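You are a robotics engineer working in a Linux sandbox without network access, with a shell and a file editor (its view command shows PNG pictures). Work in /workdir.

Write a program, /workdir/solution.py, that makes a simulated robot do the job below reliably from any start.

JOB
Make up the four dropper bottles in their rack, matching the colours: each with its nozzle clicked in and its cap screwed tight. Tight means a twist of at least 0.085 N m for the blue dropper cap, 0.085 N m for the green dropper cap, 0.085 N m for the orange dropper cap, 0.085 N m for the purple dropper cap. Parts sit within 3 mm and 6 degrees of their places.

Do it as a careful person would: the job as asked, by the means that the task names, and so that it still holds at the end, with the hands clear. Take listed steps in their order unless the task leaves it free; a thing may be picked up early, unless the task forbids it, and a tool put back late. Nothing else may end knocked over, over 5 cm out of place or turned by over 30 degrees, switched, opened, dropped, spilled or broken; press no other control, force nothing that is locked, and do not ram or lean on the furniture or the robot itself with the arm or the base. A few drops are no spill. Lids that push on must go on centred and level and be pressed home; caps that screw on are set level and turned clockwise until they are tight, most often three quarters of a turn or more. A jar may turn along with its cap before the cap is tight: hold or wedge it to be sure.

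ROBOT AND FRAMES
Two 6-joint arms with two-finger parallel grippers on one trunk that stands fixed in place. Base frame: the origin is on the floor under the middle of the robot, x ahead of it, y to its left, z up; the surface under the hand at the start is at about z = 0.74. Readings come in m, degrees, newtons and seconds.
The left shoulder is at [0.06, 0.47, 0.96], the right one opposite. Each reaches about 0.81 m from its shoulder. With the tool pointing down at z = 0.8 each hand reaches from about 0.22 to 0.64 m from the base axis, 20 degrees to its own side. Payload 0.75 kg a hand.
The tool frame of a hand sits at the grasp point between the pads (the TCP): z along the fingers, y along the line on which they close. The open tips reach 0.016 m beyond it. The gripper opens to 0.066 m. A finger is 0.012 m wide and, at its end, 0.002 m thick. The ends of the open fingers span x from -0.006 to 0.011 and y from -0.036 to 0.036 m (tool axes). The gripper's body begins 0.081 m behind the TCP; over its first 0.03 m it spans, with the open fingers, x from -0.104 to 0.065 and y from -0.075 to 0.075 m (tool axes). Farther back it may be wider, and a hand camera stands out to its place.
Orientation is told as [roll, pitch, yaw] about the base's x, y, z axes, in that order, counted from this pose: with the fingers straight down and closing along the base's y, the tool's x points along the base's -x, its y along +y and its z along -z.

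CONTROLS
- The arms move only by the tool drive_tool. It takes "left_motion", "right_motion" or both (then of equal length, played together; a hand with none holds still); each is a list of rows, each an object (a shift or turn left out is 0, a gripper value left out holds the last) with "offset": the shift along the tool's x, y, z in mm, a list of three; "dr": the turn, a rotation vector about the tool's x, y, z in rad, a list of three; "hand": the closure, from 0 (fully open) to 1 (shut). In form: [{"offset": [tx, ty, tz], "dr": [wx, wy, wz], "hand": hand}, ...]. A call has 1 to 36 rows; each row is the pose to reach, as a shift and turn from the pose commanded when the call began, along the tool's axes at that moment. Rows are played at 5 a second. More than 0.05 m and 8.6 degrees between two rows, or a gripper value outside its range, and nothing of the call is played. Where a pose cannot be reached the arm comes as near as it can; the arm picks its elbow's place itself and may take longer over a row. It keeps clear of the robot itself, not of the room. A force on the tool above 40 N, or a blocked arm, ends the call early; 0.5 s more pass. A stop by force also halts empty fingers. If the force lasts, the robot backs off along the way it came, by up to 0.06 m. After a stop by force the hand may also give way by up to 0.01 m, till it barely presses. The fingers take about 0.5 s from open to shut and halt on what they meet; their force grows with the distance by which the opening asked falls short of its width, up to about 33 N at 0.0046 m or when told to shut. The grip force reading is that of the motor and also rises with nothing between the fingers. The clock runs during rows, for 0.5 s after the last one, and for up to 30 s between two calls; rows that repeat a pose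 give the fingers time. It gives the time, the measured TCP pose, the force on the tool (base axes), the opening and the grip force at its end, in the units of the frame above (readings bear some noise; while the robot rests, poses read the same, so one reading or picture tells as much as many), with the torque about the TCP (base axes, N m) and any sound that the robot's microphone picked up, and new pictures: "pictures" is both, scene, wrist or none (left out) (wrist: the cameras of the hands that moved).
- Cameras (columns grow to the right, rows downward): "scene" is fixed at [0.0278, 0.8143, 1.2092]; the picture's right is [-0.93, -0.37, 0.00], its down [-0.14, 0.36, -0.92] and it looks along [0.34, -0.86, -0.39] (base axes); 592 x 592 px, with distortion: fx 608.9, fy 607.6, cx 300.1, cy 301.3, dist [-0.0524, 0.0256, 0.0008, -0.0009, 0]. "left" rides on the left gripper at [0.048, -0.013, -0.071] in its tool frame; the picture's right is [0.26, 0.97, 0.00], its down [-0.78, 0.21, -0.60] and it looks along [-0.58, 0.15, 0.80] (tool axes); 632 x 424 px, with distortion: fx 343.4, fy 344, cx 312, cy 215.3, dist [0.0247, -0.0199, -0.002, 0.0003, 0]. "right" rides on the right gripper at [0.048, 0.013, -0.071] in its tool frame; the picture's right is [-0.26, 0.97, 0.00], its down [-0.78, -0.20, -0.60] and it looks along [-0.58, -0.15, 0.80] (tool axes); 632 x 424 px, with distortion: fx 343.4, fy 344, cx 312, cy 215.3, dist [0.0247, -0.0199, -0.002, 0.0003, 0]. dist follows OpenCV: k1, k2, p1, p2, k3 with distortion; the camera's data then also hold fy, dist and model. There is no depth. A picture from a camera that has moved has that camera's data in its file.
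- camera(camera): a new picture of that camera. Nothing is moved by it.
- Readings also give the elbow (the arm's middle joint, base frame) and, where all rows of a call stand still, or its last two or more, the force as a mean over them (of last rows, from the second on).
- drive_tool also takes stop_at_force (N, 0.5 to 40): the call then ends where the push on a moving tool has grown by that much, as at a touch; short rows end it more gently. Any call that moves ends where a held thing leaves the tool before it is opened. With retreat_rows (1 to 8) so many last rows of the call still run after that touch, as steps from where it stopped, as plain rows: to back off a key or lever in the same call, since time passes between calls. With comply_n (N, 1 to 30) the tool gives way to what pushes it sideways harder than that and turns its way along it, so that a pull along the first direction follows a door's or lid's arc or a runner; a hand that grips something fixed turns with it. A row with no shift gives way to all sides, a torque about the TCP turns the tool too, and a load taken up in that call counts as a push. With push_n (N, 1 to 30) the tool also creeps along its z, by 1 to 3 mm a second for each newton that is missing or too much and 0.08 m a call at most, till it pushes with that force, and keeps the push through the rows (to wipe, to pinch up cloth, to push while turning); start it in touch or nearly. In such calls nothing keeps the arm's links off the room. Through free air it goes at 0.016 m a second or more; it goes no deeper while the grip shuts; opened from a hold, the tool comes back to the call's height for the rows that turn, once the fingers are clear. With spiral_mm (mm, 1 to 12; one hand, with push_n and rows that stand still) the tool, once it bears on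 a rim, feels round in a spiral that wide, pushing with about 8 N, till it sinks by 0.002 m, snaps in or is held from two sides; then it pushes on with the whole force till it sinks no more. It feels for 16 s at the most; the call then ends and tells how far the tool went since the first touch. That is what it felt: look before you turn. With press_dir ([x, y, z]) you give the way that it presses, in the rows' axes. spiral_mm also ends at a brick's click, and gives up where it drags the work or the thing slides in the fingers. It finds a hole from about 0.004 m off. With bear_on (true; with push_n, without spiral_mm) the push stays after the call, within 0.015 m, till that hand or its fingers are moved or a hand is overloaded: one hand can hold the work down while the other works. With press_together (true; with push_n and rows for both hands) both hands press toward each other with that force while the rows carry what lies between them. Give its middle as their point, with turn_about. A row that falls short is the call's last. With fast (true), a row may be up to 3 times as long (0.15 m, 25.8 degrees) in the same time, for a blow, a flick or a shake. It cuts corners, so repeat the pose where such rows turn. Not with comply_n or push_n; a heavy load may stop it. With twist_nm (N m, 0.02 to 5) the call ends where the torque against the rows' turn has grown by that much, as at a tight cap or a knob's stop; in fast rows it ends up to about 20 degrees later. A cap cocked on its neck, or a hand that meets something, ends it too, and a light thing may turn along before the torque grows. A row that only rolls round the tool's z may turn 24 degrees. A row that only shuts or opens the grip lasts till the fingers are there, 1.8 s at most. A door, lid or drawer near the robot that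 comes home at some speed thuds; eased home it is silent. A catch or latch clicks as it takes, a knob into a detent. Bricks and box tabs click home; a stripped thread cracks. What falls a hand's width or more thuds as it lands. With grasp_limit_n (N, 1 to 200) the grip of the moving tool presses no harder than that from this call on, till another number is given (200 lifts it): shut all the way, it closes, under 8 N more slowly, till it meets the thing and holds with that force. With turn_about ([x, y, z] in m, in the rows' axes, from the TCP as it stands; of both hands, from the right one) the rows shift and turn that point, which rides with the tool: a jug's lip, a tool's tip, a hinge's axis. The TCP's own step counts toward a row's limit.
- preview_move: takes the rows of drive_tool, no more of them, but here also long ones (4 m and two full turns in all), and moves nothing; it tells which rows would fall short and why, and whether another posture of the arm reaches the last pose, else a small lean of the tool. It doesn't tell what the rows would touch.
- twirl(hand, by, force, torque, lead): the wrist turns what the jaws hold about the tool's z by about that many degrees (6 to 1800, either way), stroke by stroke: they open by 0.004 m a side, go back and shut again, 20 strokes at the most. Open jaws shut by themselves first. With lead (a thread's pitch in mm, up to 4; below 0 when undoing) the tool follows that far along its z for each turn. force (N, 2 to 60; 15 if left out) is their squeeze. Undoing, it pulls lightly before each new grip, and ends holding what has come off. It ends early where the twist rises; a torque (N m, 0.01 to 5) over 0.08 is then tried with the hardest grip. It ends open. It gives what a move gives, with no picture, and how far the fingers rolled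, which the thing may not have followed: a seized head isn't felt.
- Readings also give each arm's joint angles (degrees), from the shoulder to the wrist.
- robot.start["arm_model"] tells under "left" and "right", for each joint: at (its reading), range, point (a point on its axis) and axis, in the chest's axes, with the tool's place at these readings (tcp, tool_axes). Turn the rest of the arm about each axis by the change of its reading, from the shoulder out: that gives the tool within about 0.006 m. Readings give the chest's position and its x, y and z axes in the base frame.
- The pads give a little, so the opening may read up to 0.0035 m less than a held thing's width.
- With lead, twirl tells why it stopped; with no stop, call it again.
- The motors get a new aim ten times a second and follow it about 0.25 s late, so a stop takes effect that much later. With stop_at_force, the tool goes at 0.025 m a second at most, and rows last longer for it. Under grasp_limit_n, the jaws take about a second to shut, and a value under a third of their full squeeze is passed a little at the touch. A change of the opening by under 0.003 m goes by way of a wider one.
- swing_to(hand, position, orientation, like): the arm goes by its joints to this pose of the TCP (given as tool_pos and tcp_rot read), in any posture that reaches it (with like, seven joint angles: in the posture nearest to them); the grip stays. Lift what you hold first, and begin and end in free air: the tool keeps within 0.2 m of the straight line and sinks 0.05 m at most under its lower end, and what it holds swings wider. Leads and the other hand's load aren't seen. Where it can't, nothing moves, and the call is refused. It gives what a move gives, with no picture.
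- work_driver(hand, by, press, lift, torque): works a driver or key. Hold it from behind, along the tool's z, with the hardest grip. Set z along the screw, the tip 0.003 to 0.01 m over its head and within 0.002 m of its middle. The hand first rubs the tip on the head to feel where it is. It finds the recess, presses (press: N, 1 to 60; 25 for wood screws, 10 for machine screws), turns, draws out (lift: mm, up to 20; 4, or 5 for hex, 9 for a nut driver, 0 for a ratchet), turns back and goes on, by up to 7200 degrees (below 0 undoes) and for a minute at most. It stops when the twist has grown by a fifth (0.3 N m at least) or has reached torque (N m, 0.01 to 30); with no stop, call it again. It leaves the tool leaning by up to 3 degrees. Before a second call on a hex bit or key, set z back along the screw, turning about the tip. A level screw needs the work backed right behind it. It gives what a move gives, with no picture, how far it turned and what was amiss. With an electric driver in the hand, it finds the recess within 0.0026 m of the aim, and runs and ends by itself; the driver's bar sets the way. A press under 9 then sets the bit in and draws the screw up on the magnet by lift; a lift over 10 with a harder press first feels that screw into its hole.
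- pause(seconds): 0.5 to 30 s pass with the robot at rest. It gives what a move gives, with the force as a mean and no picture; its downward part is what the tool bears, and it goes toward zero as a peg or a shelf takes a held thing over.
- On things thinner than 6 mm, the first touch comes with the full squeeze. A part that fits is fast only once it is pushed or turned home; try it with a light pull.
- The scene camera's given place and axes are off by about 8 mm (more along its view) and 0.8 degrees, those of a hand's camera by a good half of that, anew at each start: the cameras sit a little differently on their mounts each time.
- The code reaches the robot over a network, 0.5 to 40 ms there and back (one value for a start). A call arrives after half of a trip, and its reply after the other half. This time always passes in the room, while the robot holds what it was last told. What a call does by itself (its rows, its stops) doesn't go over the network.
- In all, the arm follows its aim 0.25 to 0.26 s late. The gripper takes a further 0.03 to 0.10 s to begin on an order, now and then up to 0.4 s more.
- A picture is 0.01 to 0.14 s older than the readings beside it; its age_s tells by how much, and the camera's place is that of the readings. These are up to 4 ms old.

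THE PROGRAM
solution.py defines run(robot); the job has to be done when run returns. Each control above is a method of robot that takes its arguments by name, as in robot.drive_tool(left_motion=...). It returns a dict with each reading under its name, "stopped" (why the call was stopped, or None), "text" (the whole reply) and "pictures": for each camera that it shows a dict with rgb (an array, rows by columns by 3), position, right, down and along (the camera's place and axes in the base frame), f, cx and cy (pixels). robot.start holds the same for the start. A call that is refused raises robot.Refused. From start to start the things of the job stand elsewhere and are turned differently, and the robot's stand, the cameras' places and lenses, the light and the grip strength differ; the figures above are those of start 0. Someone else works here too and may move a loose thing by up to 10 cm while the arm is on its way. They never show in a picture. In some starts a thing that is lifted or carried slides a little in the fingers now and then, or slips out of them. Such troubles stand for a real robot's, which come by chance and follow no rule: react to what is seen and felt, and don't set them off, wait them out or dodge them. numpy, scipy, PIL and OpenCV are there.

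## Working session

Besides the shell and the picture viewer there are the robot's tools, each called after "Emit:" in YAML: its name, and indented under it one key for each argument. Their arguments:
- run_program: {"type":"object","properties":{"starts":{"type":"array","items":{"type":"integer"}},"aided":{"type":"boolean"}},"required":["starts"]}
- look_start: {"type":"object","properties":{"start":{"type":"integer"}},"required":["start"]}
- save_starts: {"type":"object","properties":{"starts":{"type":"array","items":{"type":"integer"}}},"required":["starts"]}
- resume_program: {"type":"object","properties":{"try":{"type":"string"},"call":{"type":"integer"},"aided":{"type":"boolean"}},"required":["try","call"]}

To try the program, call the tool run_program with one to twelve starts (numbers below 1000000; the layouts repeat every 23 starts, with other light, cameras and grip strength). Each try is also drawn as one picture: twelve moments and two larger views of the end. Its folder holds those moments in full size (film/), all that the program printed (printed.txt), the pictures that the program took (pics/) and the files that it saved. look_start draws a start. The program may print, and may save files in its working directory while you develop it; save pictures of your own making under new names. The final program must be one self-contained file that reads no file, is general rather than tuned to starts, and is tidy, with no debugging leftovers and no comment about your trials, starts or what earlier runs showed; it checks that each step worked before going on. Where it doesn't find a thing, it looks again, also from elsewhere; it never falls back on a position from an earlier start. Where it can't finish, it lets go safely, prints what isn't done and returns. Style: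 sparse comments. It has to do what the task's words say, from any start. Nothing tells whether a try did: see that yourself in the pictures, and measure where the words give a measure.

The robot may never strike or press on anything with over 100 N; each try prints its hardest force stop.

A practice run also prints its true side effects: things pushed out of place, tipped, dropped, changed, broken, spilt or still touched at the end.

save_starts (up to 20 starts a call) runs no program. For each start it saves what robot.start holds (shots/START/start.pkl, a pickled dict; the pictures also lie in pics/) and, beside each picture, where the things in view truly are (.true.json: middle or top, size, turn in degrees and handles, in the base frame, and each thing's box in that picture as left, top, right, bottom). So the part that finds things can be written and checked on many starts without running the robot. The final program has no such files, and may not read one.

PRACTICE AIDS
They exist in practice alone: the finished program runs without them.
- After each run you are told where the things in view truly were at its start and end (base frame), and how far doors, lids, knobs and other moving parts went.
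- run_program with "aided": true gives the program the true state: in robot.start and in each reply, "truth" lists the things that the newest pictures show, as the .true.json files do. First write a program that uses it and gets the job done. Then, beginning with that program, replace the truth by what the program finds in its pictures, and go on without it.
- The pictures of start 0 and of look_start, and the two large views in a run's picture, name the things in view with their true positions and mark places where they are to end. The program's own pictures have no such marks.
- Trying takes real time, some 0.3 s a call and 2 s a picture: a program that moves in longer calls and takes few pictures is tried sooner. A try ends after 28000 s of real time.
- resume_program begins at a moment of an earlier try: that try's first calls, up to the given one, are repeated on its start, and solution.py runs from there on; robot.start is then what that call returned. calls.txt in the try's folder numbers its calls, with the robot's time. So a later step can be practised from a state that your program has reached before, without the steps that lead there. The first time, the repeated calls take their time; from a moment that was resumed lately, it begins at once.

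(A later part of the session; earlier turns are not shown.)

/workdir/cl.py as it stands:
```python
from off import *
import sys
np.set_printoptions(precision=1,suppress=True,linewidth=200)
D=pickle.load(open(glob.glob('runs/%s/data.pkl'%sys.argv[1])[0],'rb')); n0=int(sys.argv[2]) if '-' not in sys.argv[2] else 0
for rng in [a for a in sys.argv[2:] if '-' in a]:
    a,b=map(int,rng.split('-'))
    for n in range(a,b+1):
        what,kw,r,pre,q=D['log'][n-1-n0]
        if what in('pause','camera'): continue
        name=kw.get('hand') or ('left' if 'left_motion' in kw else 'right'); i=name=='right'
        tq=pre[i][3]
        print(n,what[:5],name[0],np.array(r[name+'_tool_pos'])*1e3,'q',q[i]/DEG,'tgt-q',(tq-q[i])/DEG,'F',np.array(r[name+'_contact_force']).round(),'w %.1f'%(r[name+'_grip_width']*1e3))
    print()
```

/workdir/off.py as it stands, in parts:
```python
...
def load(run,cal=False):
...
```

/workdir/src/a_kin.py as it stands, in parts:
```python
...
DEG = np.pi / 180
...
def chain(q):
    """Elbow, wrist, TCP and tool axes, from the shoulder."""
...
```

Emit:
run_program:
  starts: [92,96,101,104,105,112]
  aided: true

```text
start 92: the program ran to its end; ended at 1304 s after 1169 calls; force stops 0; side effects: none; picture: runs/047_start92/film.png
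truly, at the start (base frame, m): dropper rack middle [0.437, 0.019, 0.751], turned -90.0 degrees; blue dropper bottle middle [0.449, 0.397, 0.778], turned -154.0 degrees; green dropper bottle middle [0.281, 0.125, 0.774], turned 116.0 degrees; orange dropper bottle middle [0.407, 0.351, 0.778], turned -125.0 degrees; purple dropper bottle middle [0.513, 0.022, 0.774], turned -50.0 degrees; blue dropper nozzle middle [0.501, 0.07, 0.752], turned -162.0 degrees; blue dropper cap middle [0.352, -0.438, 0.758], turned -111.0 degrees; green dropper nozzle middle [0.313, -0.037, 0.752], turned -161.0 degrees; green dropper cap middle [0.551, -0.207, 0.758], turned -13.0 degrees; orange dropper nozzle middle [0.299, -0.139, 0.752], turned 22.0 degrees; orange dropper cap middle [0.316, 0.023, 0.758], turned -99.0 degrees; purple dropper nozzle middle [0.508, -0.07, 0.752], turned 35.0 degrees; purple dropper cap middle [0.551, -0.073, 0.758], turned -86.0 degrees; job tray middle [0.41, -0.291, 0.748], turned -88.0 degrees; job tray middle [0.422, 0.33, 0.746], turned -111.0 degrees
truly, at the end (base frame, m): dropper rack middle [0.437, 0.019, 0.751], turned -90.0 degrees; blue dropper bottle middle [0.439, 0.106, 0.78], turned 66.0 degrees; green dropper bottle middle [0.439, 0.048, 0.78], turned 48.0 degrees; orange dropper bottle middle [0.439, -0.011, 0.78], turned -38.0 degrees; purple dropper bottle middle [0.438, -0.069, 0.78], turned -171.0 degrees; blue dropper cap middle [0.439, 0.106, 0.82], turned 133.0 degrees; green dropper cap middle [0.439, 0.048, 0.82], turned -168.0 degrees; orange dropper cap middle [0.439, -0.011, 0.821], turned 71.0 degrees; purple dropper cap middle [0.438, -0.069, 0.82], turned 83.0 degrees; job tray middle [0.422, 0.33, 0.746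], turned -111.0 degrees; job tray middle [0.41, -0.291, 0.748], turned -88.0 degrees

start 96: the program ran to its end; ended at 1196 s after 1098 calls; force stops 0; side effects: none; picture: runs/047_start96/film.png
truly, at the start (base frame, m): dropper rack middle [0.463, 0.049, 0.751], turned -90.0 degrees; blue dropper bottle middle [0.388, 0.194, 0.774], turned -1.0 degrees; green dropper bottle middle [0.545, 0.198, 0.774], turned 35.0 degrees; orange dropper bottle middle [0.446, 0.514, 0.774], turned 62.0 degrees; purple dropper bottle middle [0.307, 0.2, 0.774], turned -166.0 degrees; blue dropper nozzle middle [0.577, 0.024, 0.752], turned -136.0 degrees; blue dropper cap middle [0.462, -0.259, 0.762], turned 116.0 degrees; green dropper nozzle middle [0.34, -0.073, 0.752], turned 56.0 degrees; green dropper cap middle [0.365, 0.081, 0.758], turned 152.0 degrees; orange dropper nozzle middle [0.597, 0.104, 0.752], turned 156.0 degrees; orange dropper cap middle [0.448, -0.116, 0.758], turned -164.0 degrees; purple dropper nozzle middle [0.6, -0.073, 0.752], turned -139.0 degrees; purple dropper cap middle [0.569, -0.248, 0.762], turned -69.0 degrees; job tray middle [0.485, -0.277, 0.748], turned -74.0 degrees
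truly, at the end (base frame, m): dropper rack middle [0.463, 0.049, 0.751], turned -90.0 degrees; blue dropper bottle middle [0.464, 0.137, 0.78], turned -73.0 degrees; green dropper bottle middle [0.465, 0.079, 0.78], turned -73.0 degrees; orange dropper bottle middle [0.464, 0.021, 0.78], turned 40.0 degrees; purple dropper bottle middle [0.464, -0.037, 0.78], turned -56.0 degrees; blue dropper cap middle [0.464, 0.137, 0.82], turned 22.0 degrees; green dropper cap middle [0.465, 0.079, 0.82], turned -22.0 degrees; orange dropper cap middle [0.464, 0.021, 0.82], turned -63.0 degrees; purple dropper cap middle [0.464, -0.037, 0.82], turned 128.0 degrees; job tray middle [0.475, 0.347, 0.746], turned -90.0 degrees

start 101: the program ran to its end; ended at 1164 s after 1061 calls; force stops 0; side effects: none; picture: runs/047_start101/film.png
truly, at the start (base frame, m): dropper rack middle [0.297, 0.122, 0.751], turned 85.0 degrees; blue dropper bottle middle [0.412, 0.245, 0.774], turned -139.0 degrees; green dropper bottle middle [0.388, 0.393, 0.778], turned 15.0 degrees; orange dropper bottle middle [0.526, 0.155, 0.774], turned 106.0 degrees; purple dropper bottle middle [0.311, 0.282, 0.774], turned 28.0 degrees; blue dropper nozzle middle [0.541, 0.088, 0.752], turned 82.0 degrees; blue dropper cap middle [0.48, -0.045, 0.758], turned 157.0 degrees; green dropper nozzle middle [0.354, -0.21, 0.756], turned 69.0 degrees; green dropper cap middle [0.503, 0.211, 0.758], turned 121.0 degrees; orange dropper nozzle middle [0.464, 0.114, 0.752], turned 44.0 degrees; orange dropper cap middle [0.302, -0.109, 0.762], turned -8.0 degrees; purple dropper nozzle middle [0.526, 0.051, 0.752], turned 57.0 degrees; purple dropper cap middle [0.442, -0.274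, 0.762], turned -21.0 degrees; job tray middle [0.368, -0.194, 0.748], turned -90.0 degrees; job tray middle [0.425, 0.397, 0.746], turned -90.0 degrees; leaflet middle [0.693, 0.129, 0.873], turned -92.0 degrees
truly, at the end (base frame, m): dropper rack middle [0.296, 0.122, 0.751], turned 85.0 degrees; blue dropper bottle middle [0.287, 0.036, 0.78], turned 99.0 degrees; green dropper bottle middle [0.291, 0.094, 0.78], turned -72.0 degrees; orange dropper bottle middle [0.297, 0.151, 0.78], turned 6.0 degrees; purple dropper bottle middle [0.302, 0.209, 0.78], turned -91.0 degrees; blue dropper cap middle [0.287, 0.036, 0.82], turned -4.0 degrees; green dropper cap middle [0.291, 0.094, 0.82], turned -40.0 degrees; orange dropper cap middle [0.297, 0.151, 0.82], turned 17.0 degrees; purple dropper cap middle [0.302, 0.209, 0.82], turned -64.0 degrees; job tray middle [0.425, 0.397, 0.746], turned -90.0 degrees; face cloth middle [0.558, -0.658, 0.759], its own corners [[0.604, -0.759, 0.743], [0.611, -0.622, 0.746], [0.521, -0.53, 0.743], [0.481, -0.71, 0.744]], 32% lying open

start 104: the program ran to its end; ended at 1269 s after 1187 calls; force stops 0; side effects: none; picture: runs/047_start104/film.png
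truly, at the start (base frame, m): dropper rack middle [0.314, 0.247, 0.751], turned -75.0 degrees; blue dropper bottle middle [0.258, 0.48, 0.774], turned -84.0 degrees; green dropper bottle middle [0.541, 0.175, 0.774], turned -160.0 degrees; orange dropper bottle middle [0.428, 0.22, 0.774], turned -174.0 degrees; purple dropper bottle middle [0.381, 0.405, 0.778], turned 136.0 degrees; blue dropper nozzle middle [0.518, 0.113, 0.752], turned 125.0 degrees; blue dropper cap middle [0.441, -0.248, 0.758], turned 13.0 degrees; green dropper nozzle middle [0.451, -0.005, 0.756], turned 84.0 degrees; green dropper cap middle [0.533, -0.037, 0.762], turned -17.0 degrees; orange dropper nozzle middle [0.412, -0.099, 0.756], turned 43.0 degrees; orange dropper cap middle [0.382, 0.082, 0.758], turned 96.0 degrees; purple dropper nozzle middle [0.302, 0.045, 0.752], turned -24.0 degrees; purple dropper cap middle [0.526, -0.161, 0.762], turned -14.0 degrees; job tray middle [0.441, -0.079, 0.748], turned -93.0 degrees; leaflet middle [0.693, 0.256, 0.873], turned -92.0 degrees; job tray middle [0.443, 0.491, 0.746], turned -87.0 degrees
truly, at the end (base frame, m): dropper rack middle [0.315, 0.246, 0.751], turned -74.0 degrees; blue dropper bottle middle [0.293, 0.331, 0.78], turned -180.0 degrees; green dropper bottle middle [0.308, 0.275, 0.78], turned 154.0 degrees; orange dropper bottle middle [0.324, 0.22, 0.78], turned 143.0 degrees; purple dropper bottle middle [0.339, 0.164, 0.78], turned -54.0 degrees; blue dropper cap middle [0.293, 0.331, 0.82], turned -85.0 degrees; green dropper cap middle [0.308, 0.275, 0.82], turned -42.0 degrees; orange dropper cap middle [0.324, 0.22, 0.82], turned -20.0 degrees; purple dropper cap middle [0.339, 0.164, 0.82], turned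 145.0 degrees; job tray middle [0.443, 0.491, 0.746], turned -87.0 degrees; face cloth middle [0.558, -0.558, 0.759], its own corners [[0.604, -0.659, 0.743], [0.611, -0.522, 0.746], [0.521, -0.43, 0.743], [0.481, -0.61, 0.744]], 32% lying open

start 105: the program ran to its end; ended at 1376 s after 1271 calls; force stops 0; side effects: none; picture: runs/047_start105/film.png
truly, at the start (base frame, m): dropper rack middle [0.459, 0.17, 0.751], turned -98.0 degrees; blue dropper bottle middle [0.542, 0.217, 0.774], turned 153.0 degrees; green dropper bottle middle [0.375, 0.173, 0.774], turned -6.0 degrees; orange dropper bottle middle [0.345, 0.23, 0.774], turned 52.0 degrees; purple dropper bottle middle [0.514, 0.615, 0.774], turned -97.0 degrees; blue dropper nozzle middle [0.355, 0.071, 0.752], turned 71.0 degrees; blue dropper cap middle [0.433, -0.282, 0.758], turned -159.0 degrees; green dropper nozzle middle [0.606, -0.139, 0.752], turned -76.0 degrees; green dropper cap middle [0.601, -0.278, 0.758], turned 85.0 degrees; orange dropper nozzle middle [0.317, -0.002, 0.752], turned -14.0 degrees; orange dropper cap middle [0.389, -0.045, 0.762], turned -131.0 degrees; purple dropper nozzle middle [0.299, 0.119, 0.752], turned -56.0 degrees; purple dropper cap middle [0.576, 0.117, 0.758], turned 91.0 degrees; job tray middle [0.48, 0.424, 0.746], turned -90.0 degrees; leaflet middle [0.74, 0.145, 0.873], turned -97.0 degrees; job tray middle [0.475, -0.123, 0.748], turned -90.0 degrees
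truly, at the end (base frame, m): dropper rack middle [0.459, 0.17, 0.751], turned -98.0 degrees; blue dropper bottle middle [0.472, 0.257, 0.78], turned 65.0 degrees; green dropper bottle middle [0.464, 0.199, 0.78], turned -65.0 degrees; orange dropper bottle middle [0.457, 0.141, 0.78], turned -3.0 degrees; purple dropper bottle middle [0.448, 0.083, 0.78], turned 112.0 degrees; blue dropper cap middle [0.472, 0.257, 0.82], turned 111.0 degrees; green dropper cap middle [0.464, 0.199, 0.82], turned 15.0 degrees; orange dropper cap middle [0.457, 0.141, 0.82], turned -98.0 degrees; purple dropper cap middle [0.448, 0.083, 0.82], turned -66.0 degrees; job tray middle [0.48, 0.424, 0.746], turned -90.0 degrees
Trying again: the orange cap is not in the fingers.

start 112: the program ran to its end; ended at 1657 s after 1508 calls; force stops 0; side effects: none; picture: runs/047_start112/film.png
truly, at the start (base frame, m): dropper rack middle [0.494, -0.061, 0.751], turned 178.0 degrees; blue dropper bottle middle [0.525, 0.423, 0.778], turned 155.0 degrees; green dropper bottle middle [0.424, 0.06, 0.774], turned -149.0 degrees; orange dropper bottle middle [0.474, 0.173, 0.774], turned -76.0 degrees; purple dropper bottle middle [0.304, 0.183, 0.774], turned 150.0 degrees; blue dropper nozzle middle [0.389, 0.131, 0.752], turned 46.0 degrees; blue dropper cap middle [0.66, -0.163, 0.758], turned -13.0 degrees; green dropper nozzle middle [0.492, -0.151, 0.75], turned 76.0 degrees; green dropper cap middle [0.401, 0.227, 0.758], turned -129.0 degrees; orange dropper nozzle middle [0.314, 0.074, 0.752], turned 47.0 degrees; orange dropper cap middle [0.511, 0.075, 0.758], turned -174.0 degrees; purple dropper nozzle middle [0.323, -0.309, 0.752], turned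 147.0 degrees; purple dropper cap middle [0.31, -0.165, 0.758], turned -174.0 degrees; job tray middle [0.492, -0.22, 0.748], turned -89.0 degrees; job tray middle [0.465, 0.387, 0.746], turned -81.0 degrees; leaflet middle [0.734, 0.128, 0.873], turned -91.0 degrees
truly, at the end (base frame, m): dropper rack middle [0.495, -0.062, 0.751], turned 178.0 degrees; blue dropper bottle middle [0.582, -0.067, 0.78], turned -21.0 degrees; green dropper bottle middle [0.524, -0.064, 0.78], turned 77.0 degrees; orange dropper bottle middle [0.466, -0.062, 0.78], turned 90.0 degrees; purple dropper bottle middle [0.408, -0.06, 0.78], turned -26.0 degrees; blue dropper cap middle [0.582, -0.067, 0.82], turned -124.0 degrees; green dropper cap middle [0.524, -0.064, 0.821], turned 30.0 degrees; orange dropper cap middle [0.466, -0.062, 0.821], turned -99.0 degrees; purple dropper cap middle [0.408, -0.06, 0.82], turned 59.0 degrees; job tray middle [0.465, 0.387, 0.746], turned -81.0 degrees
Trying again: the blue nozzle is not in the fingers.
```

```bash
cd /workdir; cat sm.py; python sm.py 047; grep -h -c '!!' runs/047_*/out.txt; grep -h '!!' runs/047_*/out.txt | cut -c1-200 | head -20; grep -B8 -A3 FAULT runs/047_*/out.txt | cut -c14-200
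```

```text
import sys,glob,re,pickle,numpy as np
for d in sorted(glob.glob('runs/%s*'%sys.argv[1])):
    print('==',d); pecks=0; low=[]; tw=[]; dz=''
    for l in open(d+'/out.txt'):
        l=l.rstrip(); w=l.split()
        if not w or w[0]=='saved' or 'snap' in l or l.startswith('  ') and '!' not in l[:6]: continue
        if w[0]=='--' and 'survey' not in l:
            print('%s %s.%s p%d%s%s |'%(w[1],w[2][0],w[3][0],pecks,''.join(' %s'%x for x in low),' tw%s %s'%(tw[-3:],dz) if tw else ''),end=' '); pecks=0; low=[]; tw=[]
        elif len(w)>1 and w[1]=='felt': pecks+=1
        elif len(w)>1 and w[1]=='twist': tw.append(float(w[-1])); dz='dz'+w[w.index('dz')+1]+'/%d'%len(tw)
        elif len(w)>1 and w[1] in('hover','held','home','join','stock'):
            m=re.search(r'\] (\d\.\d\d)',l)
            if m and float(m.group(1))<(.5 if w[1]=='held' else .6): low.append('%s%s'%(w[1],m.group(1)[1:]))
        elif len(w)>1 and w[1] in('turn','gripped','rack','press','pinch'): pass
        else: print('\n',l[:170].replace('a move was refused: it found no way there; nothing moved',''),end=' ')
    print()
== runs/047_start101

 -- 112 survey rms 0.20 lost [] err [] odd [] 146 b.b p1 | 179 g.b p1 | 210 o.b p1 | 240 p.b p1 | 271 g.n p1 | 305 b.n p1 | 349 o.n p1 | 379 p.n p1 | 414 p.c p0 | 475 p.c p1 | 535 o.c p1 | 595 b.c p1 | 652 g.c p1 | 754 b.b p1 tw[0.14, 0.23, 0.23] dz41/14 | 845 g.b p1 home.56 tw[0.2, 0.18, 0.17] dz40/8 | 930 o.b p1 tw[0.19, 0.17, 0.22] dz41/11 | 1042 p.b p2 tw[0.28, 0.17, 0.14] dz41/16 | 
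 UNDONE [] 
 calls 1061 pics 102 clock 1164 real 2298 cpu 39 
== runs/047_start104

 -- 113 survey rms 0.23 lost [] err [] odd [] 145 p.b p1 | 174 o.b p1 | 212 g.b p1 | 282 b.b p5 | 316 g.n p1 | 352 o.n p1 | 382 p.n p1 held.31 | 413 b.n p1 | 419 b.c p0 hover.00 | 441 g.c p0 | 470 p.c p0 | 527 p.c p1 | 582 o.c p1 | 645 g.c p2 held.45 | 688 b.c p0 stock.00 stock.00 | 773 b.c p4 | 
    !! 797 swing_to Refusal('') 870 p.b p1 tw[0.16, 0.23, 0.23] dz40/21 | 961 o.b p1 tw[0.18, 0.21, 0.19] dz41/7 | 1060 g.b p1 tw[0.27, 0.24, 0.19] dz40/11 | 1166 b.b p2 tw[0.23, 0.2, 0.12] dz41/10 | 
 UNDONE [] 
 calls 1186 pics 111 clock 1269 real 2374 cpu 43 
== runs/047_start105

 -- 115 survey rms 0.27 lost [] err [('blue bottle', array([ 7.4, -0.6,  0.1])), ('green bottle', array([ 7.1, -0.1,  0. ])), ('purple bottle', array([ 8.1, -2.2,  0. ])), 147 p.b p1 | 179 o.b p1 | 213 g.b p2 | 243 b.b p1 | 270 g.n p0 | 314 o.n p1 | 352 p.n p1 | 389 g.n p1 | 421 b.n p1 | 453 b.c p0 | 475 g.c p0 | 
 493 FAULT Fault the orange cap is not in the fingers @ check_grip < close_on < pick < fetch < attempt 516 o.c p0 stock.44 stock.51 | 554 p.b p1 hover.56 | 559 o.c p0 hover.00 | 617 p.c p1 | 662 o.c p0 stock.00 stock.00 | 
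    !! 675 swing_to Refusal('') 
    !! 677 swing_to Refusal('') 693 o.c p0 | 749 o.c p1 | 804 g.c p1 | 860 b.c p1 | 968 p.b p1 tw[0.14, 0.21, 0.24] dz40/16 | 1060 o.b p1 tw[0.15, 0.23, 0.22] dz40/7 | 1151 g.b p1 tw[0.23, 0.24, 0.23] dz41/6 | 1251 b.b p1 tw[0.17, 0.18, 0.21] dz41/10 | 
 UNDONE [] 
 calls 1269 pics 123 clock 1376 real 2671 cpu 71 
== runs/047_start112

 -- 114 survey rms 0.22 lost [] err [] odd [('green nozzle', array([-0.9,  0.3, -0.2])), ('blue cap', array([ 0.,  0., -1.]))] 140 b.b p0 | 178 b.b p1 | 211 g.b p1 | 243 o.b p1 | 276 p.b p1 | 
 293 FAULT Fault the blue nozzle is not in the fingers @ check_grip < close_on < pick < fetch < attempt 315 b.n p0 | 320 b.n p0 hover.00 | 350 o.n p1 | 404 b.n p0 stock.00 stock.00 | 430 b.n p0 | 457 b.n p0 | 497 b.n p1 | 523 g.n p0 | 
    !! 541 swing_to Refusal('') 557 g.n p0 | 592 g.n p1 | 629 p.n p1 | 698 g.c p1 | 826 o.c p2 | 
    !! 839 swing_to Refusal('') 
    !! 841 swing_to Refusal('') 854 b.c p0 | 884 b.c p0 | 
    !! 894 swing_to Refusal('') 1003 b.c p2 | 1063 p.c p1 | 1182 b.b p1 tw[0.12, 0.25, 0.25] dz40/28 | 1287 g.b p1 tw[0.15, 0.17, 0.24] dz41/14 | 1398 o.b p1 tw[0.15, 0.2, 0.18] dz41/19 | 1486 p.b p1 tw[0.17, 0.23, 0.16] dz40/8 | 
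 UNDONE [] 
 calls 1504 pics 126 clock 1657 real 3027 cpu 71 
== runs/047_start92

 -- 111 survey rms 0.21 lost [] err [('blue cap', array([-6.1, -4. ,  0. ])), ('green cap', array([-2.6, -6.9,  0. ]))] odd [] 145 p.b p1 | 175 o.b p1 | 211 g.b p1 | 243 b.b p1 | 279 g.n p1 | 321 o.n p1 | 352 p.n p1 | 388 b.n p1 | 424 b.c p0 | 501 b.c p3 | 571 g.c p1 | 643 o.c p1 | 706 p.c p1 | 827 o.b p2 tw[0.16, 0.19, 0.22] dz41/14 | 932 g.b p1 tw[0.22, 0.23, 0.16] dz40/16 | 1042 p.b p1 tw[0.12, 0.22, 0.18] dz40/16 | 1150 b.b p1 tw[0.21, 0.25, 0.23] dz40/17 | 
 UNDONE [] 
 calls 1169 pics 102 clock 1304 real 2654 cpu 41 
== runs/047_start96

 -- 112 survey rms 0.17 lost [] err [] odd [] 150 p.b p2 | 188 o.b p1 | 214 g.b p1 | 245 b.b p1 | 280 g.n p1 | 316 o.n p1 | 350 p.n p1 | 382 b.n p1 | 412 b.c p0 | 469 b.c p1 | 543 o.c p1 | 602 p.c p1 | 673 g.c p2 | 790 o.b p1 tw[0.18, 0.21, 0.21] dz40/26 | 896 p.b p1 tw[0.17, 0.19, 0.18] dz40/15 | 987 g.b p1 tw[0.2, 0.16, 0.25] dz40/12 | 1079 b.b p1 tw[0.18, 0.23, 0.34] dz40/9 | 
 UNDONE [] 
 calls 1098 pics 102 clock 1196 real 2445 cpu 36 
0
1
2
4
0
0
   !! 797 swing_to Refusal('a move was refused: it found no way there; nothing moved')
   !! 675 swing_to Refusal('a move was refused: it found no way there; nothing moved')
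   !! 677 swing_to Refusal('a move was refused: it found no way there; nothing moved')
   !! 541 swing_to Refusal('a move was refused: it found no way there; nothing moved')
   !! 839 swing_to Refusal('a move was refused: it found no way there; nothing moved')
   !! 841 swing_to Refusal('a move was refused: it found no way there; nothing moved')
   !! 894 swing_to Refusal('a move was refused: it found no way there; nothing moved')
t105/out.txt-saved n453 453
t105/out.txt--- 453 blue cap clock 472 real 760
t105/out.txt-457 hover green cap [ 607.5 -278.   758.4] 0.91 err [6.5 0.  0.4] t0 y85 
t105/out.txt-462 gripped green cap  0.0  r loc [-1.9 -0.   4.6] lean 24/-0 w 20.7 F 1
t105/out.txt-467 held green cap [378.6  80.9 797.2] 0.67 err [6.6 1.9 0.2] t0 y126 r loc [-1.9  0.7  3.8] lean 25/1 w 20.7 F 3
t105/out.txt-saved n475 475
t105/out.txt--- 475 green cap clock 496 real 791
t105/out.txt-483 hover orange cap [396.2 -45.3 762.6] 0.90 err [ 7.2 -0.3  0.6] t0 y-131 
t105/out.txt:493 FAULT Fault the orange cap is not in the fingers @ check_grip < close_on < pick < fetch < attempt
t105/out.txt-516 stock blue bottle [480.3 255.6 779.7] 0.70 err [ 7.3 -0.4 -0.3] t0 y123 
t105/out.txt-516 stock green bottle [472.3 200.  777.7] 0.60 err [ 7.3  1.  -2.3] t0 y-27 
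t105/out.txt-516 stock orange bottle [464.4 142.  777.5] 0.66 err [ 8.4  1.  -2.5] t0 y37 

t112/out.txt-259 rack [492.  -66.2] 177.8 rms 0.27 [0, 0, 0, 31]
t112/out.txt-271 felt purple bottle [405.  -63.1 781.7] 1.7 err [-4.  -2.1  1.7] t1 y8 F 8
t112/out.txt-276 home purple bottle [405.7 -62.8 780.7] 0.78 err [-3.3 -1.8  0.7] t0 y8 
t112/out.txt-saved n276 276
t112/out.txt--- 276 purple bottle clock 0 real 448
t112/out.txt-284 hover blue nozzle [387.6 128.7 752.2] 0.92 err [-1.4 -2.3  0.2] t0 y46 
t112/out.txt-292 pinch 0.2
t112/out.txt-292 pinch 0.2
t112/out.txt:293 FAULT Fault the blue nozzle is not in the fingers @ check_grip < close_on < pick < fetch < attempt
t112/out.txt-315 stock blue bottle [579.7 -69.  779.8] 0.81 err [-2.3 -3.  -0.2] t0 y114 
t112/out.txt-315 stock green bottle [521.4 -66.3 779.8] 0.73 err [-2.6 -2.3 -0.2] t0 y-171 
t112/out.txt-315 stock orange bottle [462.9 -65.  779.9] 0.79 err [-3.1 -3.  -0.1] t0 y-127 
```

```bash
cd /workdir && python cl.py 047_start112 281-293; python cl.py 047_start105 483-493; sed -n '/^493 FAULT/,/^749/p' runs/047_start105/out.txt | grep -v turn | cut -c1-170 | head -50;  sed -n '/^293 FAULT/,/^497/p' runs/047_start112/out.txt | cut -c1-170 | head -60; cat pic.py
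```

```text
281 swing r [368.4 124.2 888.4] q [62.7 42.3 71.5 -1.6 18.1  0. ] tgt-q [-39.1 -33.8  19.5   1.1  37.1  -0. ] F [ -6. -14.   3.] w 22.6
282 swing r [365.2 111.7 809. ] q [62.4 49.2 71.4 -1.2 17.8 -0.1] tgt-q [-0.2 -6.9  0.1 -0.2  0.3 -0. ] F [-0. -1.  3.] w 22.6
285 drive r [374.5 127.7 783.1] q [62.4 55.9 63.  -1.3 20.2 -0. ] tgt-q [-0.2 -0.   0.2  0.1 -0.4 -0.2] F [ -9. -15.   4.] w 22.6
286 swing r [375.5 127.1 783.4] q [62.4 55.9 62.9 -2.3 20.4  0.4] tgt-q [-0.2 -0.   0.3  1.1 -0.6 -0.6] F [-0.  1. -1.] w 22.6
287 drive r [382.6 133.9 775.6] q [62.  58.6 59.3 -1.  20.5 -1.2] tgt-q [ 0.2 -0.   0.2 -0.3  0.2  1. ] F [ -9. -14.   4.] w 22.6
288 drive r [383.2 135.1 773.3] q [62.  59.2 58.5 -1.  20.8 -1.2] tgt-q [ 0.2 -0.2  0.4 -0.3  0.1  1. ] F [ -8. -16.   4.] w 22.6
289 swing r [382.4 134.2 772.2] q [62.  59.2 58.4 -0.7 21.4 -1.2] tgt-q [ 0.2 -0.2  0.5 -0.5 -0.5  1. ] F [ 7. 11. -7.] w 22.6
290 swing r [380.6 135.9 773.9] q [62.2 59.1 58.5 -1.1 21.2 -0.6] tgt-q [-0.1 -0.   0.4 -0.1 -0.3  0.4] F [ 1.  0. -1.] w 22.6
291 swing r [380.2 135.  772.9] q [62.3 59.1 58.5 -1.4 21.6 -0.6] tgt-q [-0.1 -0.1  0.4  0.2 -0.7  0.3] F [-2. -2.  3.] w 22.6
292 drive r [380.  133.9 771.2] q [62.2 59.2 58.5 -1.3 21.9 -1.1] tgt-q [ 0.  -0.1  0.  -0.1 -0.3  0.5] F [ 1.  1. -2.] w 0.2
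293 drive r [380.1 133.9 771.5] q [62.3 59.1 58.6 -1.6 21.7 -0.8] tgt-q [ 0.  -0.  -0.1  0.2 -0.1  0.2] F [-0. -0. -2.] w 0.2

484 drive l [394.2 -22.9 779.5] q [-54.8  48.2  72.   -5.3  38.6   2.9] tgt-q [ 0.   0.   0.2  0.1 -0.3 -0.2] F [-7. 11.  5.] w 38.1
485 drive l [398.7 -25.6 769.4] q [-54.7  50.   70.6  -4.8  37.7   2.3] tgt-q [-0.   0.4 -0.4 -0.4  0.4  0.4] F [-9. 12.  7.] w 38.1
486 drive l [399.9 -27.7 769.6] q [-54.7  50.2  70.1  -4.7  37.7   2.1] tgt-q [-0.   0.4 -0.2 -0.5  0.5  0.6] F [-7. 11.  8.] w 38.1
487 swing l [399.2 -28.1 768.7] q [-54.8  50.3  70.1  -4.9  37.6   2.3] tgt-q [ 0.   0.3 -0.2 -0.3  0.6  0.3] F [-5.  7. 11.] w 38.1
488 swing l [397.3 -28.6 767.1] q [-55.   50.5  70.   -4.7  37.8   1.9] tgt-q [ 0.2  0.2 -0.1 -0.5  0.4  0.8] F [-5.  7.  9.] w 38.1
489 swing l [396.1 -28.8 765.9] q [-55.   50.7  69.8  -4.8  38.1   2.2] tgt-q [ 0.3 -0.   0.1 -0.4  0.   0.5] F [-7.  7.  9.] w 37.8
490 swing l [395.6 -28.2 765.7] q [-55.1  50.7  69.7  -4.4  38.5   2.5] tgt-q [ 0.4 -0.1  0.2 -0.8 -0.4  0.2] F [ 2. -5. -1.] w 37.8
491 swing l [395.9 -27.7 765.6] q [-55.2  50.8  69.6  -3.9  38.6   2.3] tgt-q [ 0.5 -0.1  0.3 -1.3 -0.5  0.4] F [  6. -12.  -1.] w 37.9
492 swing l [396.3 -27.7 765.6] q [-55.2  50.7  69.7  -3.8  38.5   2.3] tgt-q [ 0.4 -0.1  0.3 -1.4 -0.4  0.3] F [  7. -11.  -1.] w 37.8
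493 drive l [404.5 -23.8 769.5] q [-54.4  50.4  69.6  -3.6  38.5   2.7] tgt-q [-0.8  0.3  0.1 -0.2 -0.  -0.3] F [-6.  9.  2.] w 0.0

493 FAULT Fault the orange cap is not in the fingers @ check_grip < close_on < pick < fetch < attempt
516 stock blue bottle [480.3 255.6 779.7] 0.70 err [ 7.3 -0.4 -0.3] t0 y123 
516 stock green bottle [472.3 200.  777.7] 0.60 err [ 7.3  1.  -2.3] t0 y-27 
516 stock orange bottle [464.4 142.  777.5] 0.66 err [ 8.4  1.  -2.5] t0 y37 
516 stock purple bottle [457.9  81.7 775.8] 0.44 err [ 8.9 -2.3 -4.2] t0 y-159 
516 stock purple bottle [455.4  87.6 778.1] 0.51 err [ 6.4  3.6 -1.9] t0 y-159 
saved n516 516
-- 516 orange cap clock 0 real 846
521 hover purple bottle [455.9  85.7 775.6] 0.56 err [ 6.9  1.7 -4.4] t0 y-159 
530 gripped purple bottle  0.0  l loc [ 1.1  0.  13.9] lean 6/-0 w 28.6 F 0
535 held purple bottle [425.8  52.7 811.5] 0.72 err [ 6.8 -0.3  0.5] t6 y-159 l loc [-0.2 -0.5  8.2] lean 0/1 w 28.6 F 2
535 rack [468.  169.4] -98.0 rms 0.43 [0, 0, 0, 32]
549 felt purple bottle [455.3  82.9 780.2] 0.2 err [ 7.3 -0.1  0.2] t0 y-160 F 7
554 home purple bottle [455.4  82.7 780.8] 0.90 err [ 6.4 -0.3  0.8] t0 y-160 
saved n554 554
-- 554 purple bottle clock 0 real 903
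559 hover orange cap [396.2 -45.3 762.6] 0.00 err [-26.8  65.7   7.6] t97 y102 
saved n559 559
-- 559 orange cap clock 0 real 909
564 hover purple cap [583.8 116.2 757.3] 0.90 err [ 7.8 -0.8 -0.7] t0 y91 
568 gripped purple cap  0.0  l loc [-0.9 -0.   5.5] lean 29/0 w 20.8 F -1
574 held purple cap [435.5  47.9 859. ] 0.57 err [ 7.5 -0.1  1. ] t1 y111 l loc [-2.  -0.2  5.1] lean 29/1 w 20.8 F 2
574 home purple bottle [455.4  83.3 781.3] 0.81 err [6.4 0.3 1.3] t0 y-160 
585 felt purple cap [455.3  83.7 824.9] 2.6 err [ 8.3 -0.3  0.9] t1 y112 rel [0. 0.] bt1 F 7
617 home purple bottle [456.   84.1 781.8] 0.68 err [7.  1.1 1.8] t0 y114 
saved n617 617
-- 617 purple cap clock 0 real 1062
635 stock orange cap [464.  140.7 824. ] 0.00 err [ 41.  251.7  69. ] t97 y102 
635 stock orange cap [464.  140.7 824. ] 0.00 err [ 41.  251.7  69. ] t97 y102 
639 hover orange cap [ 430.  -110.1  754.9] 0.90 err [ 7.   0.9 -0.1] t97 y102 
647 gripped orange cap  0.0  r loc [-6.   0.  10.2] lean 90/-0 w 20.7 F 0
651 held orange cap [ 432.9 -107.6  792.8] 0.68 err [ 3.9  0.4 -0.2] t91 y-133 r loc [-4.8  1.5 10.2] lean 89/-1 w 20.7 F -4
saved n662 662
-- 662 orange cap clock 715 real 1132
669 hover orange cap [ 423.8 -113.6  753.4] 0.89 err [ 5.8  1.4 -1.6] t97 y-131 
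673 gripped orange cap  0.0  l loc [-3.5  0.   5.2] lean 48/-0 w 20.8 F 0
   !! 675 swing_to Refusal('a move was refused: it found no way there; nothing moved')
   !! 677 swing_to Refusal('a move was refused: it found no way there; nothing moved')
682 held orange cap [379.9 140.8 797.2] 0.66 err [ 6.9 -0.2  2.2] t1 y11 l loc [-3.7 -0.3  3.7] lean 48/-0 w 20.8 F 3
saved n693 693
-- 693 orange cap clock 750 real 1181
699 hover orange cap [379.9 140.1 758.6] 0.91 err [ 7.9 -0.9  0.6] t0 y11 
705 gripped orange cap  0.0  l loc [-0.5 -0.   3.8] lean -0/0 w 21.0 F -0
710 held orange cap [466.4 118.5 865.5] 0.67 err [ 8.4 -0.5  0.5] t0 y33 l loc [-0.4  0.   3.5] lean -0/0 w 21.0 F 4
710 home orange bottle [463.4 140.8 780.6] 0.92 err [ 7.4 -0.2  0.6] t0 y37 
720 felt orange cap [463.8 141.  824.2] 2.6 err [ 7.8 -1.   0.2] t0 y32 rel [0. 1.] bt0 F 5
749 home orange bottle [462.6 141.2 780.2] 0.91 err [ 6.6 -0.8  0.2] t0 y-2 
293 FAULT Fault the blue nozzle is not in the fingers @ check_grip < close_on < pick < fetch < attempt
315 stock blue bottle [579.7 -69.  779.8] 0.81 err [-2.3 -3.  -0.2] t0 y114 
315 stock green bottle [521.4 -66.3 779.8] 0.73 err [-2.6 -2.3 -0.2] t0 y-171 
315 stock orange bottle [462.9 -65.  779.9] 0.79 err [-3.1 -3.  -0.1] t0 y-127 
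315 stock purple bottle [405.7 -63.3 780.1] 0.87 err [-3.3 -2.3  0.1] t0 y8 
saved n315 315
-- 315 blue nozzle clock 0 real 502
320 hover blue nozzle [387.6 128.7 752.2] 0.00 err [-17.4 -82.3   6.2] t101 y1 
saved n320 320
-- 320 blue nozzle clock 0 real 509
324 hover orange nozzle [312.7  72.2 751.9] 0.91 err [-1.3 -1.8 -0.1] t0 y47 
329 pinch 9.8
329 pinch 9.8
330 gripped orange nozzle  0.0  r loc [ 5.6  0.  16. ] lean 18/0 w 9.5 F 0
334 held orange nozzle [471.  -57.5 844.3] 0.81 err [-1.  -2.5  0.3] t0 y27 r loc [ 5.5 -0.1 15.4] lean 18/0 w 9.5 F -4
334 home orange bottle [462.5 -65.5 782.2] 0.92 err [-3.5 -3.5  2.2] t0 y-127 
341 felt orange nozzle [462.3 -65.2 823. ] 1.8 err [-2.7 -2.2 -1. ] t1 y29 rel [0. 0.] bt1 F 8
   ! 345 drive_tool None snap
345 press 16 orange nozzle [461.9 -65.9 816.9] -4.3 err [-2.1 -2.9 -2.1] t0 y29 rel [0. 0.] bt1 F 13
350 home orange bottle [462.2 -65.6 780.6] 0.75 err [-2.8 -2.6  0.6] t0 y-126 
saved n350 350
-- 350 orange nozzle clock 0 real 557
369 stock blue nozzle [579.  -69.1 823.5] 0.00 err [ 174.  -280.1   77.5] t101 y1 
369 stock blue nozzle [579.  -69.1 823.5] 0.00 err [ 174.  -280.1   77.5] t101 y1 
374 hover green cap [400.3 230.5 757. ] 0.87 err [-0.7 -2.5 -1. ] t0 y-135 
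385 gripped green cap  0.0  l loc [-0.3 -0.   4.2] lean -0/-0 w 20.7 F 0
389 held green cap [326.3  47.9 796.8] 0.54 err [-1.7 -2.1 -0.2] t0 y-112 l loc [-1.7  0.3  3.8] lean -0/-0 w 20.7 F 2
saved n404 404
-- 404 blue nozzle clock 424 real 637
409 hover blue nozzle [404.2 208.9 745.9] 0.92 err [-0.8 -2.1 -0.1] t101 y2 
416 pinch 13.5
416 pinch 13.5
417 gripped blue nozzle  0.0  l loc [ 1.3 -0.  10.2] lean 102/-0 w 12.5 F 0
421 held blue nozzle [348.9 189.7 771.1] 0.90 err [-0.1 -2.3 -0.9] t100 y-9 l loc [-0.3  0.   9.3] lean 101/-4 w 12.7 F -5
saved n430 430
-- 430 blue nozzle clock 456 real 676
434 hover blue nozzle [337.  200.2 745.2] 0.92 err [-1.  -1.8 -0.8] t101 y-87 
439 pinch 13.9
439 pinch 13.9
440 gripped blue nozzle  0.0  l loc [ 1.9  0.  13.2] lean 59/0 w 13.3 F -0
448 held blue nozzle [379.9 100.  777.2] 0.84 err [-1.1 -3.   0.2] t10 y146 l loc [ 2.3  0.1 12.4] lean 61/-1 w 13.3 F 6
saved n457 457
-- 457 blue nozzle clock 486 real 715
465 hover blue nozzle [378.2 104.  752. ] 0.92 err [-0.8 -1.   0. ] t0 y145 
471 pinch 10.4
471 pinch 10.4
472 gripped blue nozzle  0.0  r loc [ 7.  -0.  16.3] lean 36/-0 w 9.4 F 0
477 held blue nozzle [580.1 -68.2 845.9] 0.85 err [-0.9 -3.2 -0.1] t3 y113 r loc [ 7.5 -0.3 15.6] lean 35/-3 w 10.1 F 4
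477 home blue bottle [579.7 -69.6 780.7] 0.91 err [-2.3 -3.6  0.7] t0 y114 
488 felt blue nozzle [580.  -68.9 824.4] 4.8 err [-2.  -2.9 -0.6] t1 y113 rel [0. 0.] bt0 F 6
   ! 492 drive_tool None snap
492 press 20 blue nozzle [577.5 -69.5 818. ] -1.6 err [-1.5 -2.5 -1. ] t2 y113 rel [-1.  0.] bt2 F 12
497 home blue bottle [578.8 -70.3 781.2] 0.76 err [-3.2 -4.3  1.2] t0 y114 
import sys,pickle,glob,cv2
from mont import mont
ims=[]
for a in sys.argv[1:]:
    r,k=a.split(':'); D=pickle.load(open(glob.glob('runs/%s*/data.pkl'%r)[0],'rb'))
    for n in k.split(','): ims.append((D['pics'][int(n)] if int(n)<0 else next(p for p in D['pics'] if p[0]==int(n)))[2]['rgb'][...,::-1].copy())
mont(ims,'v/m.png',min(3 if len(ims)>4 else 2,len(ims)),0.8 if len(ims)>4 else 1)
```

```bash
cd /workdir && cat > t73.py <<'E'
from off import *
import sys
np.set_printoptions(precision=1,suppress=True,linewidth=200)
R=[]
for run in sum([sorted(glob.glob('runs/%s*'%a)) for a in sys.argv[1:]],[]):
    try: D=pickle.load(open(run+'/data.pkl','rb'))
    except Exception: continue
    log=D['log']
    for n in range(8,len(log)-1):
        what,kw,r,pre,q=log[n]
        if kw.get('grasp_limit_n')==5:
            i=int('right_motion' in kw); name=['left','right'][i]
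            aim0,q0=pre[i][0],pre[i][1]; aim1=log[n+1][3][i][0]; q1=q[i]
            T=chain(q0)[3]
            R.append((run[5:],n+1,q0[2]/DEG,np.arccos(-T[2,2])/DEG,abs(aim1-aim0).max()/DEG,(chain(q1)[2]-chain(q0)[2])*1e3,r[name+'_grip_width']*1e3,log[n-1][0][:5]))
for r in sorted(R,key=lambda r:r[4]): print('%s %4d elbow %3.0f tilt %2.0f daim %.2f dp %s w %.1f %s'%r)
E
python t73.py 047 043
```

```text
043_start75  465 elbow 108 tilt  0 daim 0.01 dp [ 1.1 -0.5  0.4] w 10.2 drive
043_start75  331 elbow 104 tilt 18 daim 0.02 dp [-1.8 -0.3 -0.3] w 10.3 drive
043_start75  325 elbow 104 tilt 18 daim 0.02 dp [ 0.  -0.9  0.2] w 12.7 drive
047_start101  285 elbow  69 tilt 24 daim 0.02 dp [-0.9  1.2 -0.6] w 10.3 swing
043_start71  285 elbow 128 tilt  2 daim 0.03 dp [-0.6 -0.6  0.2] w 10.2 drive
047_start104  362 elbow  83 tilt  1 daim 0.04 dp [-0.6  1.1  0.1] w 10.3 swing
043_start71  417 elbow  96 tilt 12 daim 0.04 dp [ 0.5 -0.9 -0.1] w 10.4 drive
047_start101  358 elbow  64 tilt 24 daim 0.04 dp [-0.9  0.7  0.1] w 10.5 swing
043_start79  368 elbow  86 tilt 31 daim 0.05 dp [-1.2 -0.8  0. ] w 10.4 drive
047_start96  255 elbow  70 tilt 25 daim 0.05 dp [-0.1  0.7  0.3] w 10.5 swing
047_start101  320 elbow  66 tilt  1 daim 0.06 dp [-1.   0.3  0.1] w 10.2 swing
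043_start75  286 elbow  69 tilt  5 daim 0.07 dp [ 0.  -0.5  0.1] w 10.3 drive
043_start89  719 elbow 104 tilt 19 daim 0.08 dp [-0.9 -0.8 -0.4] w 10.3 drive
043_start77  300 elbow  69 tilt 12 daim 0.08 dp [-0.3  0.4  0. ] w 10.8 drive
043_start77  270 elbow  65 tilt 18 daim 0.09 dp [-1.  -1.  -0.6] w 10.6 drive
047_start92  294 elbow  91 tilt 17 daim 0.10 dp [ 1.   0.7 -0.2] w 10.5 swing
047_start105  255 elbow  65 tilt 29 daim 0.12 dp [-0.6  0.8  0.1] w 10.2 swing
043_start86  127 elbow  61 tilt 42 daim 0.12 dp [0.5 0.4 0.2] w 10.0 drive
047_start92  255 elbow  70 tilt 12 daim 0.13 dp [-0.  -1.2  0.6] w 10.1 swing
047_start96  361 elbow  52 tilt 36 daim 0.18 dp [ 1.  -1.1  2.9] w 10.3 swing
043_start73  343 elbow  59 tilt 34 daim 0.18 dp [ 1.7 -0.7  1.2] w 10.1 drive
043_start70  376 elbow  56 tilt 40 daim 0.22 dp [ 1.2 -0.3  0.2] w 10.1 drive
043_start70  303 elbow 117 tilt 35 daim 0.22 dp [ 0.3  0.5 -0.4] w 10.2 drive
043_start71  354 elbow 140 tilt 45 daim 0.41 dp [ 0.2 -0.5  0.1] w 10.2 drive
043_start89  439 elbow  64 tilt 18 daim 0.42 dp [2.1 0.9 0.3] w 10.3 drive
043_start77  370 elbow 133 tilt 41 daim 0.49 dp [ 0.5 -0.7 -0.3] w 13.9 drive
047_start112  601 elbow 130 tilt  1 daim 0.54 dp [ 0.4 -1.1 -0. ] w 10.5 drive
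043_start70  340 elbow 112 tilt 29 daim 0.58 dp [ 1.1 -0.  -0.7] w 10.6 drive
047_start112  539 elbow 115 tilt 43 daim 0.67 dp [0.8 1.  0.2] w 13.7 drive
043_start89  688 elbow 115 tilt 42 daim 0.68 dp [ 0.4 -0.3  0.2] w 13.9 drive
043_start89  528 elbow  63 tilt 35 daim 0.71 dp [-0.2  0.1  0.2] w 13.6 drive
043_start89  496 elbow 107 tilt  2 daim 0.71 dp [ 1.2 -1.4 -0.4] w 10.4 drive
043_start89  759 elbow 130 tilt  1 daim 0.72 dp [-1.9  0.1  0. ] w 10.7 drive
043_start86  444 elbow 110 tilt  7 daim 0.72 dp [-0.9 -0.1 -0. ] w 10.2 drive
047_start112  567 elbow 104 tilt 19 daim 0.73 dp [-0.1  1.6  0.2] w 10.2 drive
043_start75  360 elbow  94 tilt  0 daim 0.75 dp [ 1.5  0.6 -0.1] w 10.6 drive
047_start112  439 elbow  69 tilt 41 daim 0.75 dp [ 0.  -0.5 -0.3] w 13.9 drive
043_start75  427 elbow  64 tilt 43 daim 0.77 dp [-0.5  0.1  0.5] w 13.6 drive
047_start112  329 elbow  65 tilt 19 daim 0.77 dp [1.3 0.7 0.5] w 9.8 drive
043_start86  407 elbow  87 tilt 24 daim 0.77 dp [-0.   1.3  0.4] w 9.9 drive
047_start105  397 elbow  80 tilt  5 daim 0.78 dp [ 1.3 -1.8 -0.1] w 9.9 drive
043_start77  402 elbow  69 tilt 12 daim 0.79 dp [ 1.  -1.3  0.4] w 10.4 drive
043_start71  386 elbow 102 tilt 24 daim 0.82 dp [-0.1  0.4  0.2] w 10.6 drive
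043_start70  260 elbow  84 tilt 44 daim 0.83 dp [0.2 0.1 0.3] w 9.9 drive
047_start104  390 elbow  65 tilt 11 daim 0.85 dp [ 1.2 -1.1  0.5] w 10.1 drive
047_start101  251 elbow  95 tilt 17 daim 0.86 dp [-0.5  0.4 -0.4] w 10.5 drive
043_start79  396 elbow  66 tilt 30 daim 0.87 dp [-0.1  0.6  0.3] w 10.3 drive
043_start86  369 elbow  88 tilt 35 daim 0.89 dp [-1.5  0.5 -1.1] w 10.1 drive
043_start77  338 elbow 109 tilt  1 daim 0.90 dp [-0.5 -0.7  0.3] w 10.5 drive
047_start96  289 elbow  61 tilt 29 daim 0.91 dp [-0.1 -0.2  0.1] w 10.5 drive
047_start105  325 elbow 107 tilt  4 daim 0.92 dp [ 0.1 -1.1  0.2] w 10.3 swing
043_start89  581 elbow  84 tilt 40 daim 0.93 dp [-0.9  0.4 -0.1] w 13.9 drive
043_start73  269 elbow  70 tilt 24 daim 0.93 dp [-0.6  0.9 -0.5] w 10.8 drive
047_start112  416 elbow  99 tilt  3 daim 0.96 dp [-0.9  0.   0.4] w 13.5 drive
043_start77  470 elbow  84 tilt 24 daim 0.97 dp [0.9 0.6 0.7] w 10.0 drive
047_start104  328 elbow  60 tilt 34 daim 0.97 dp [-1.1 -0.6 -0. ] w 10.4 swing
047_start105  361 elbow  62 tilt  8 daim 0.99 dp [-0.4  1.9 -1.6] w 10.4 swing
043_start89  657 elbow  66 tilt  1 daim 0.99 dp [ 0.2 -0.7  0.2] w 10.9 drive
043_start79  289 elbow  72 tilt 36 daim 1.01 dp [-1.6 -1.  -0.3] w 10.5 drive
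047_start92  368 elbow  56 tilt 21 daim 1.02 dp [ 0.7 -0.5  0.6] w 10.4 swing
043_start79  330 elbow  69 tilt 30 daim 1.03 dp [-0.2  0.1  0. ] w 10.4 drive
043_start71  319 elbow  68 tilt 34 daim 1.03 dp [-0.1  1.1 -1.3] w 10.2 drive
043_start86  328 elbow  62 tilt 14 daim 1.04 dp [ 0.7 -0.5  2.3] w 10.5 drive
047_start112  471 elbow  65 tilt 36 daim 1.04 dp [0.7 1.  1.8] w 10.4 swing
043_start77  433 elbow  69 tilt 18 daim 1.05 dp [ 0.5 -0.5  0.2] w 10.2 drive
047_start92  330 elbow  65 tilt 20 daim 1.05 dp [0.1 1.9 0.6] w 10.3 drive
047_start104  295 elbow  68 tilt 23 daim 1.05 dp [-0.2 -0.2  0.2] w 10.1 swing
047_start112  292 elbow  58 tilt 41 daim 1.08 dp [-0.2 -1.1 -1.7] w 0.2 swing
047_start96  329 elbow  58 tilt 34 daim 1.08 dp [1.  2.1 3.6] w 10.3 swing
047_start112  508 elbow  65 tilt  1 daim 1.10 dp [0.2 0.4 0.3] w 12.5 drive
043_start89  613 elbow  56 tilt 36 daim 1.11 dp [-0.7 -0.5 -0.4] w 11.0 drive
043_start89  537 elbow  62 tilt 34 daim 1.19 dp [0.1 0.9 0.6] w 0.0 drive
047_start105  287 elbow  65 tilt  5 daim 1.24 dp [0.7 0.  0.9] w 10.4 swing
043_start75  397 elbow  61 tilt  1 daim 1.24 dp [-0.1  0.6  0.2] w 13.8 drive
043_start73  306 elbow  61 tilt 30 daim 1.27 dp [ 0.1 -0.7  0.5] w 10.1 drive
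043_start73  386 elbow  51 tilt 35 daim 1.37 dp [ 0.7 -1.3  2.6] w 10.4 drive
```

```bash
cd /workdir && python pic.py 047_start105:483 047_start112:284
```

```text
(no output)
```

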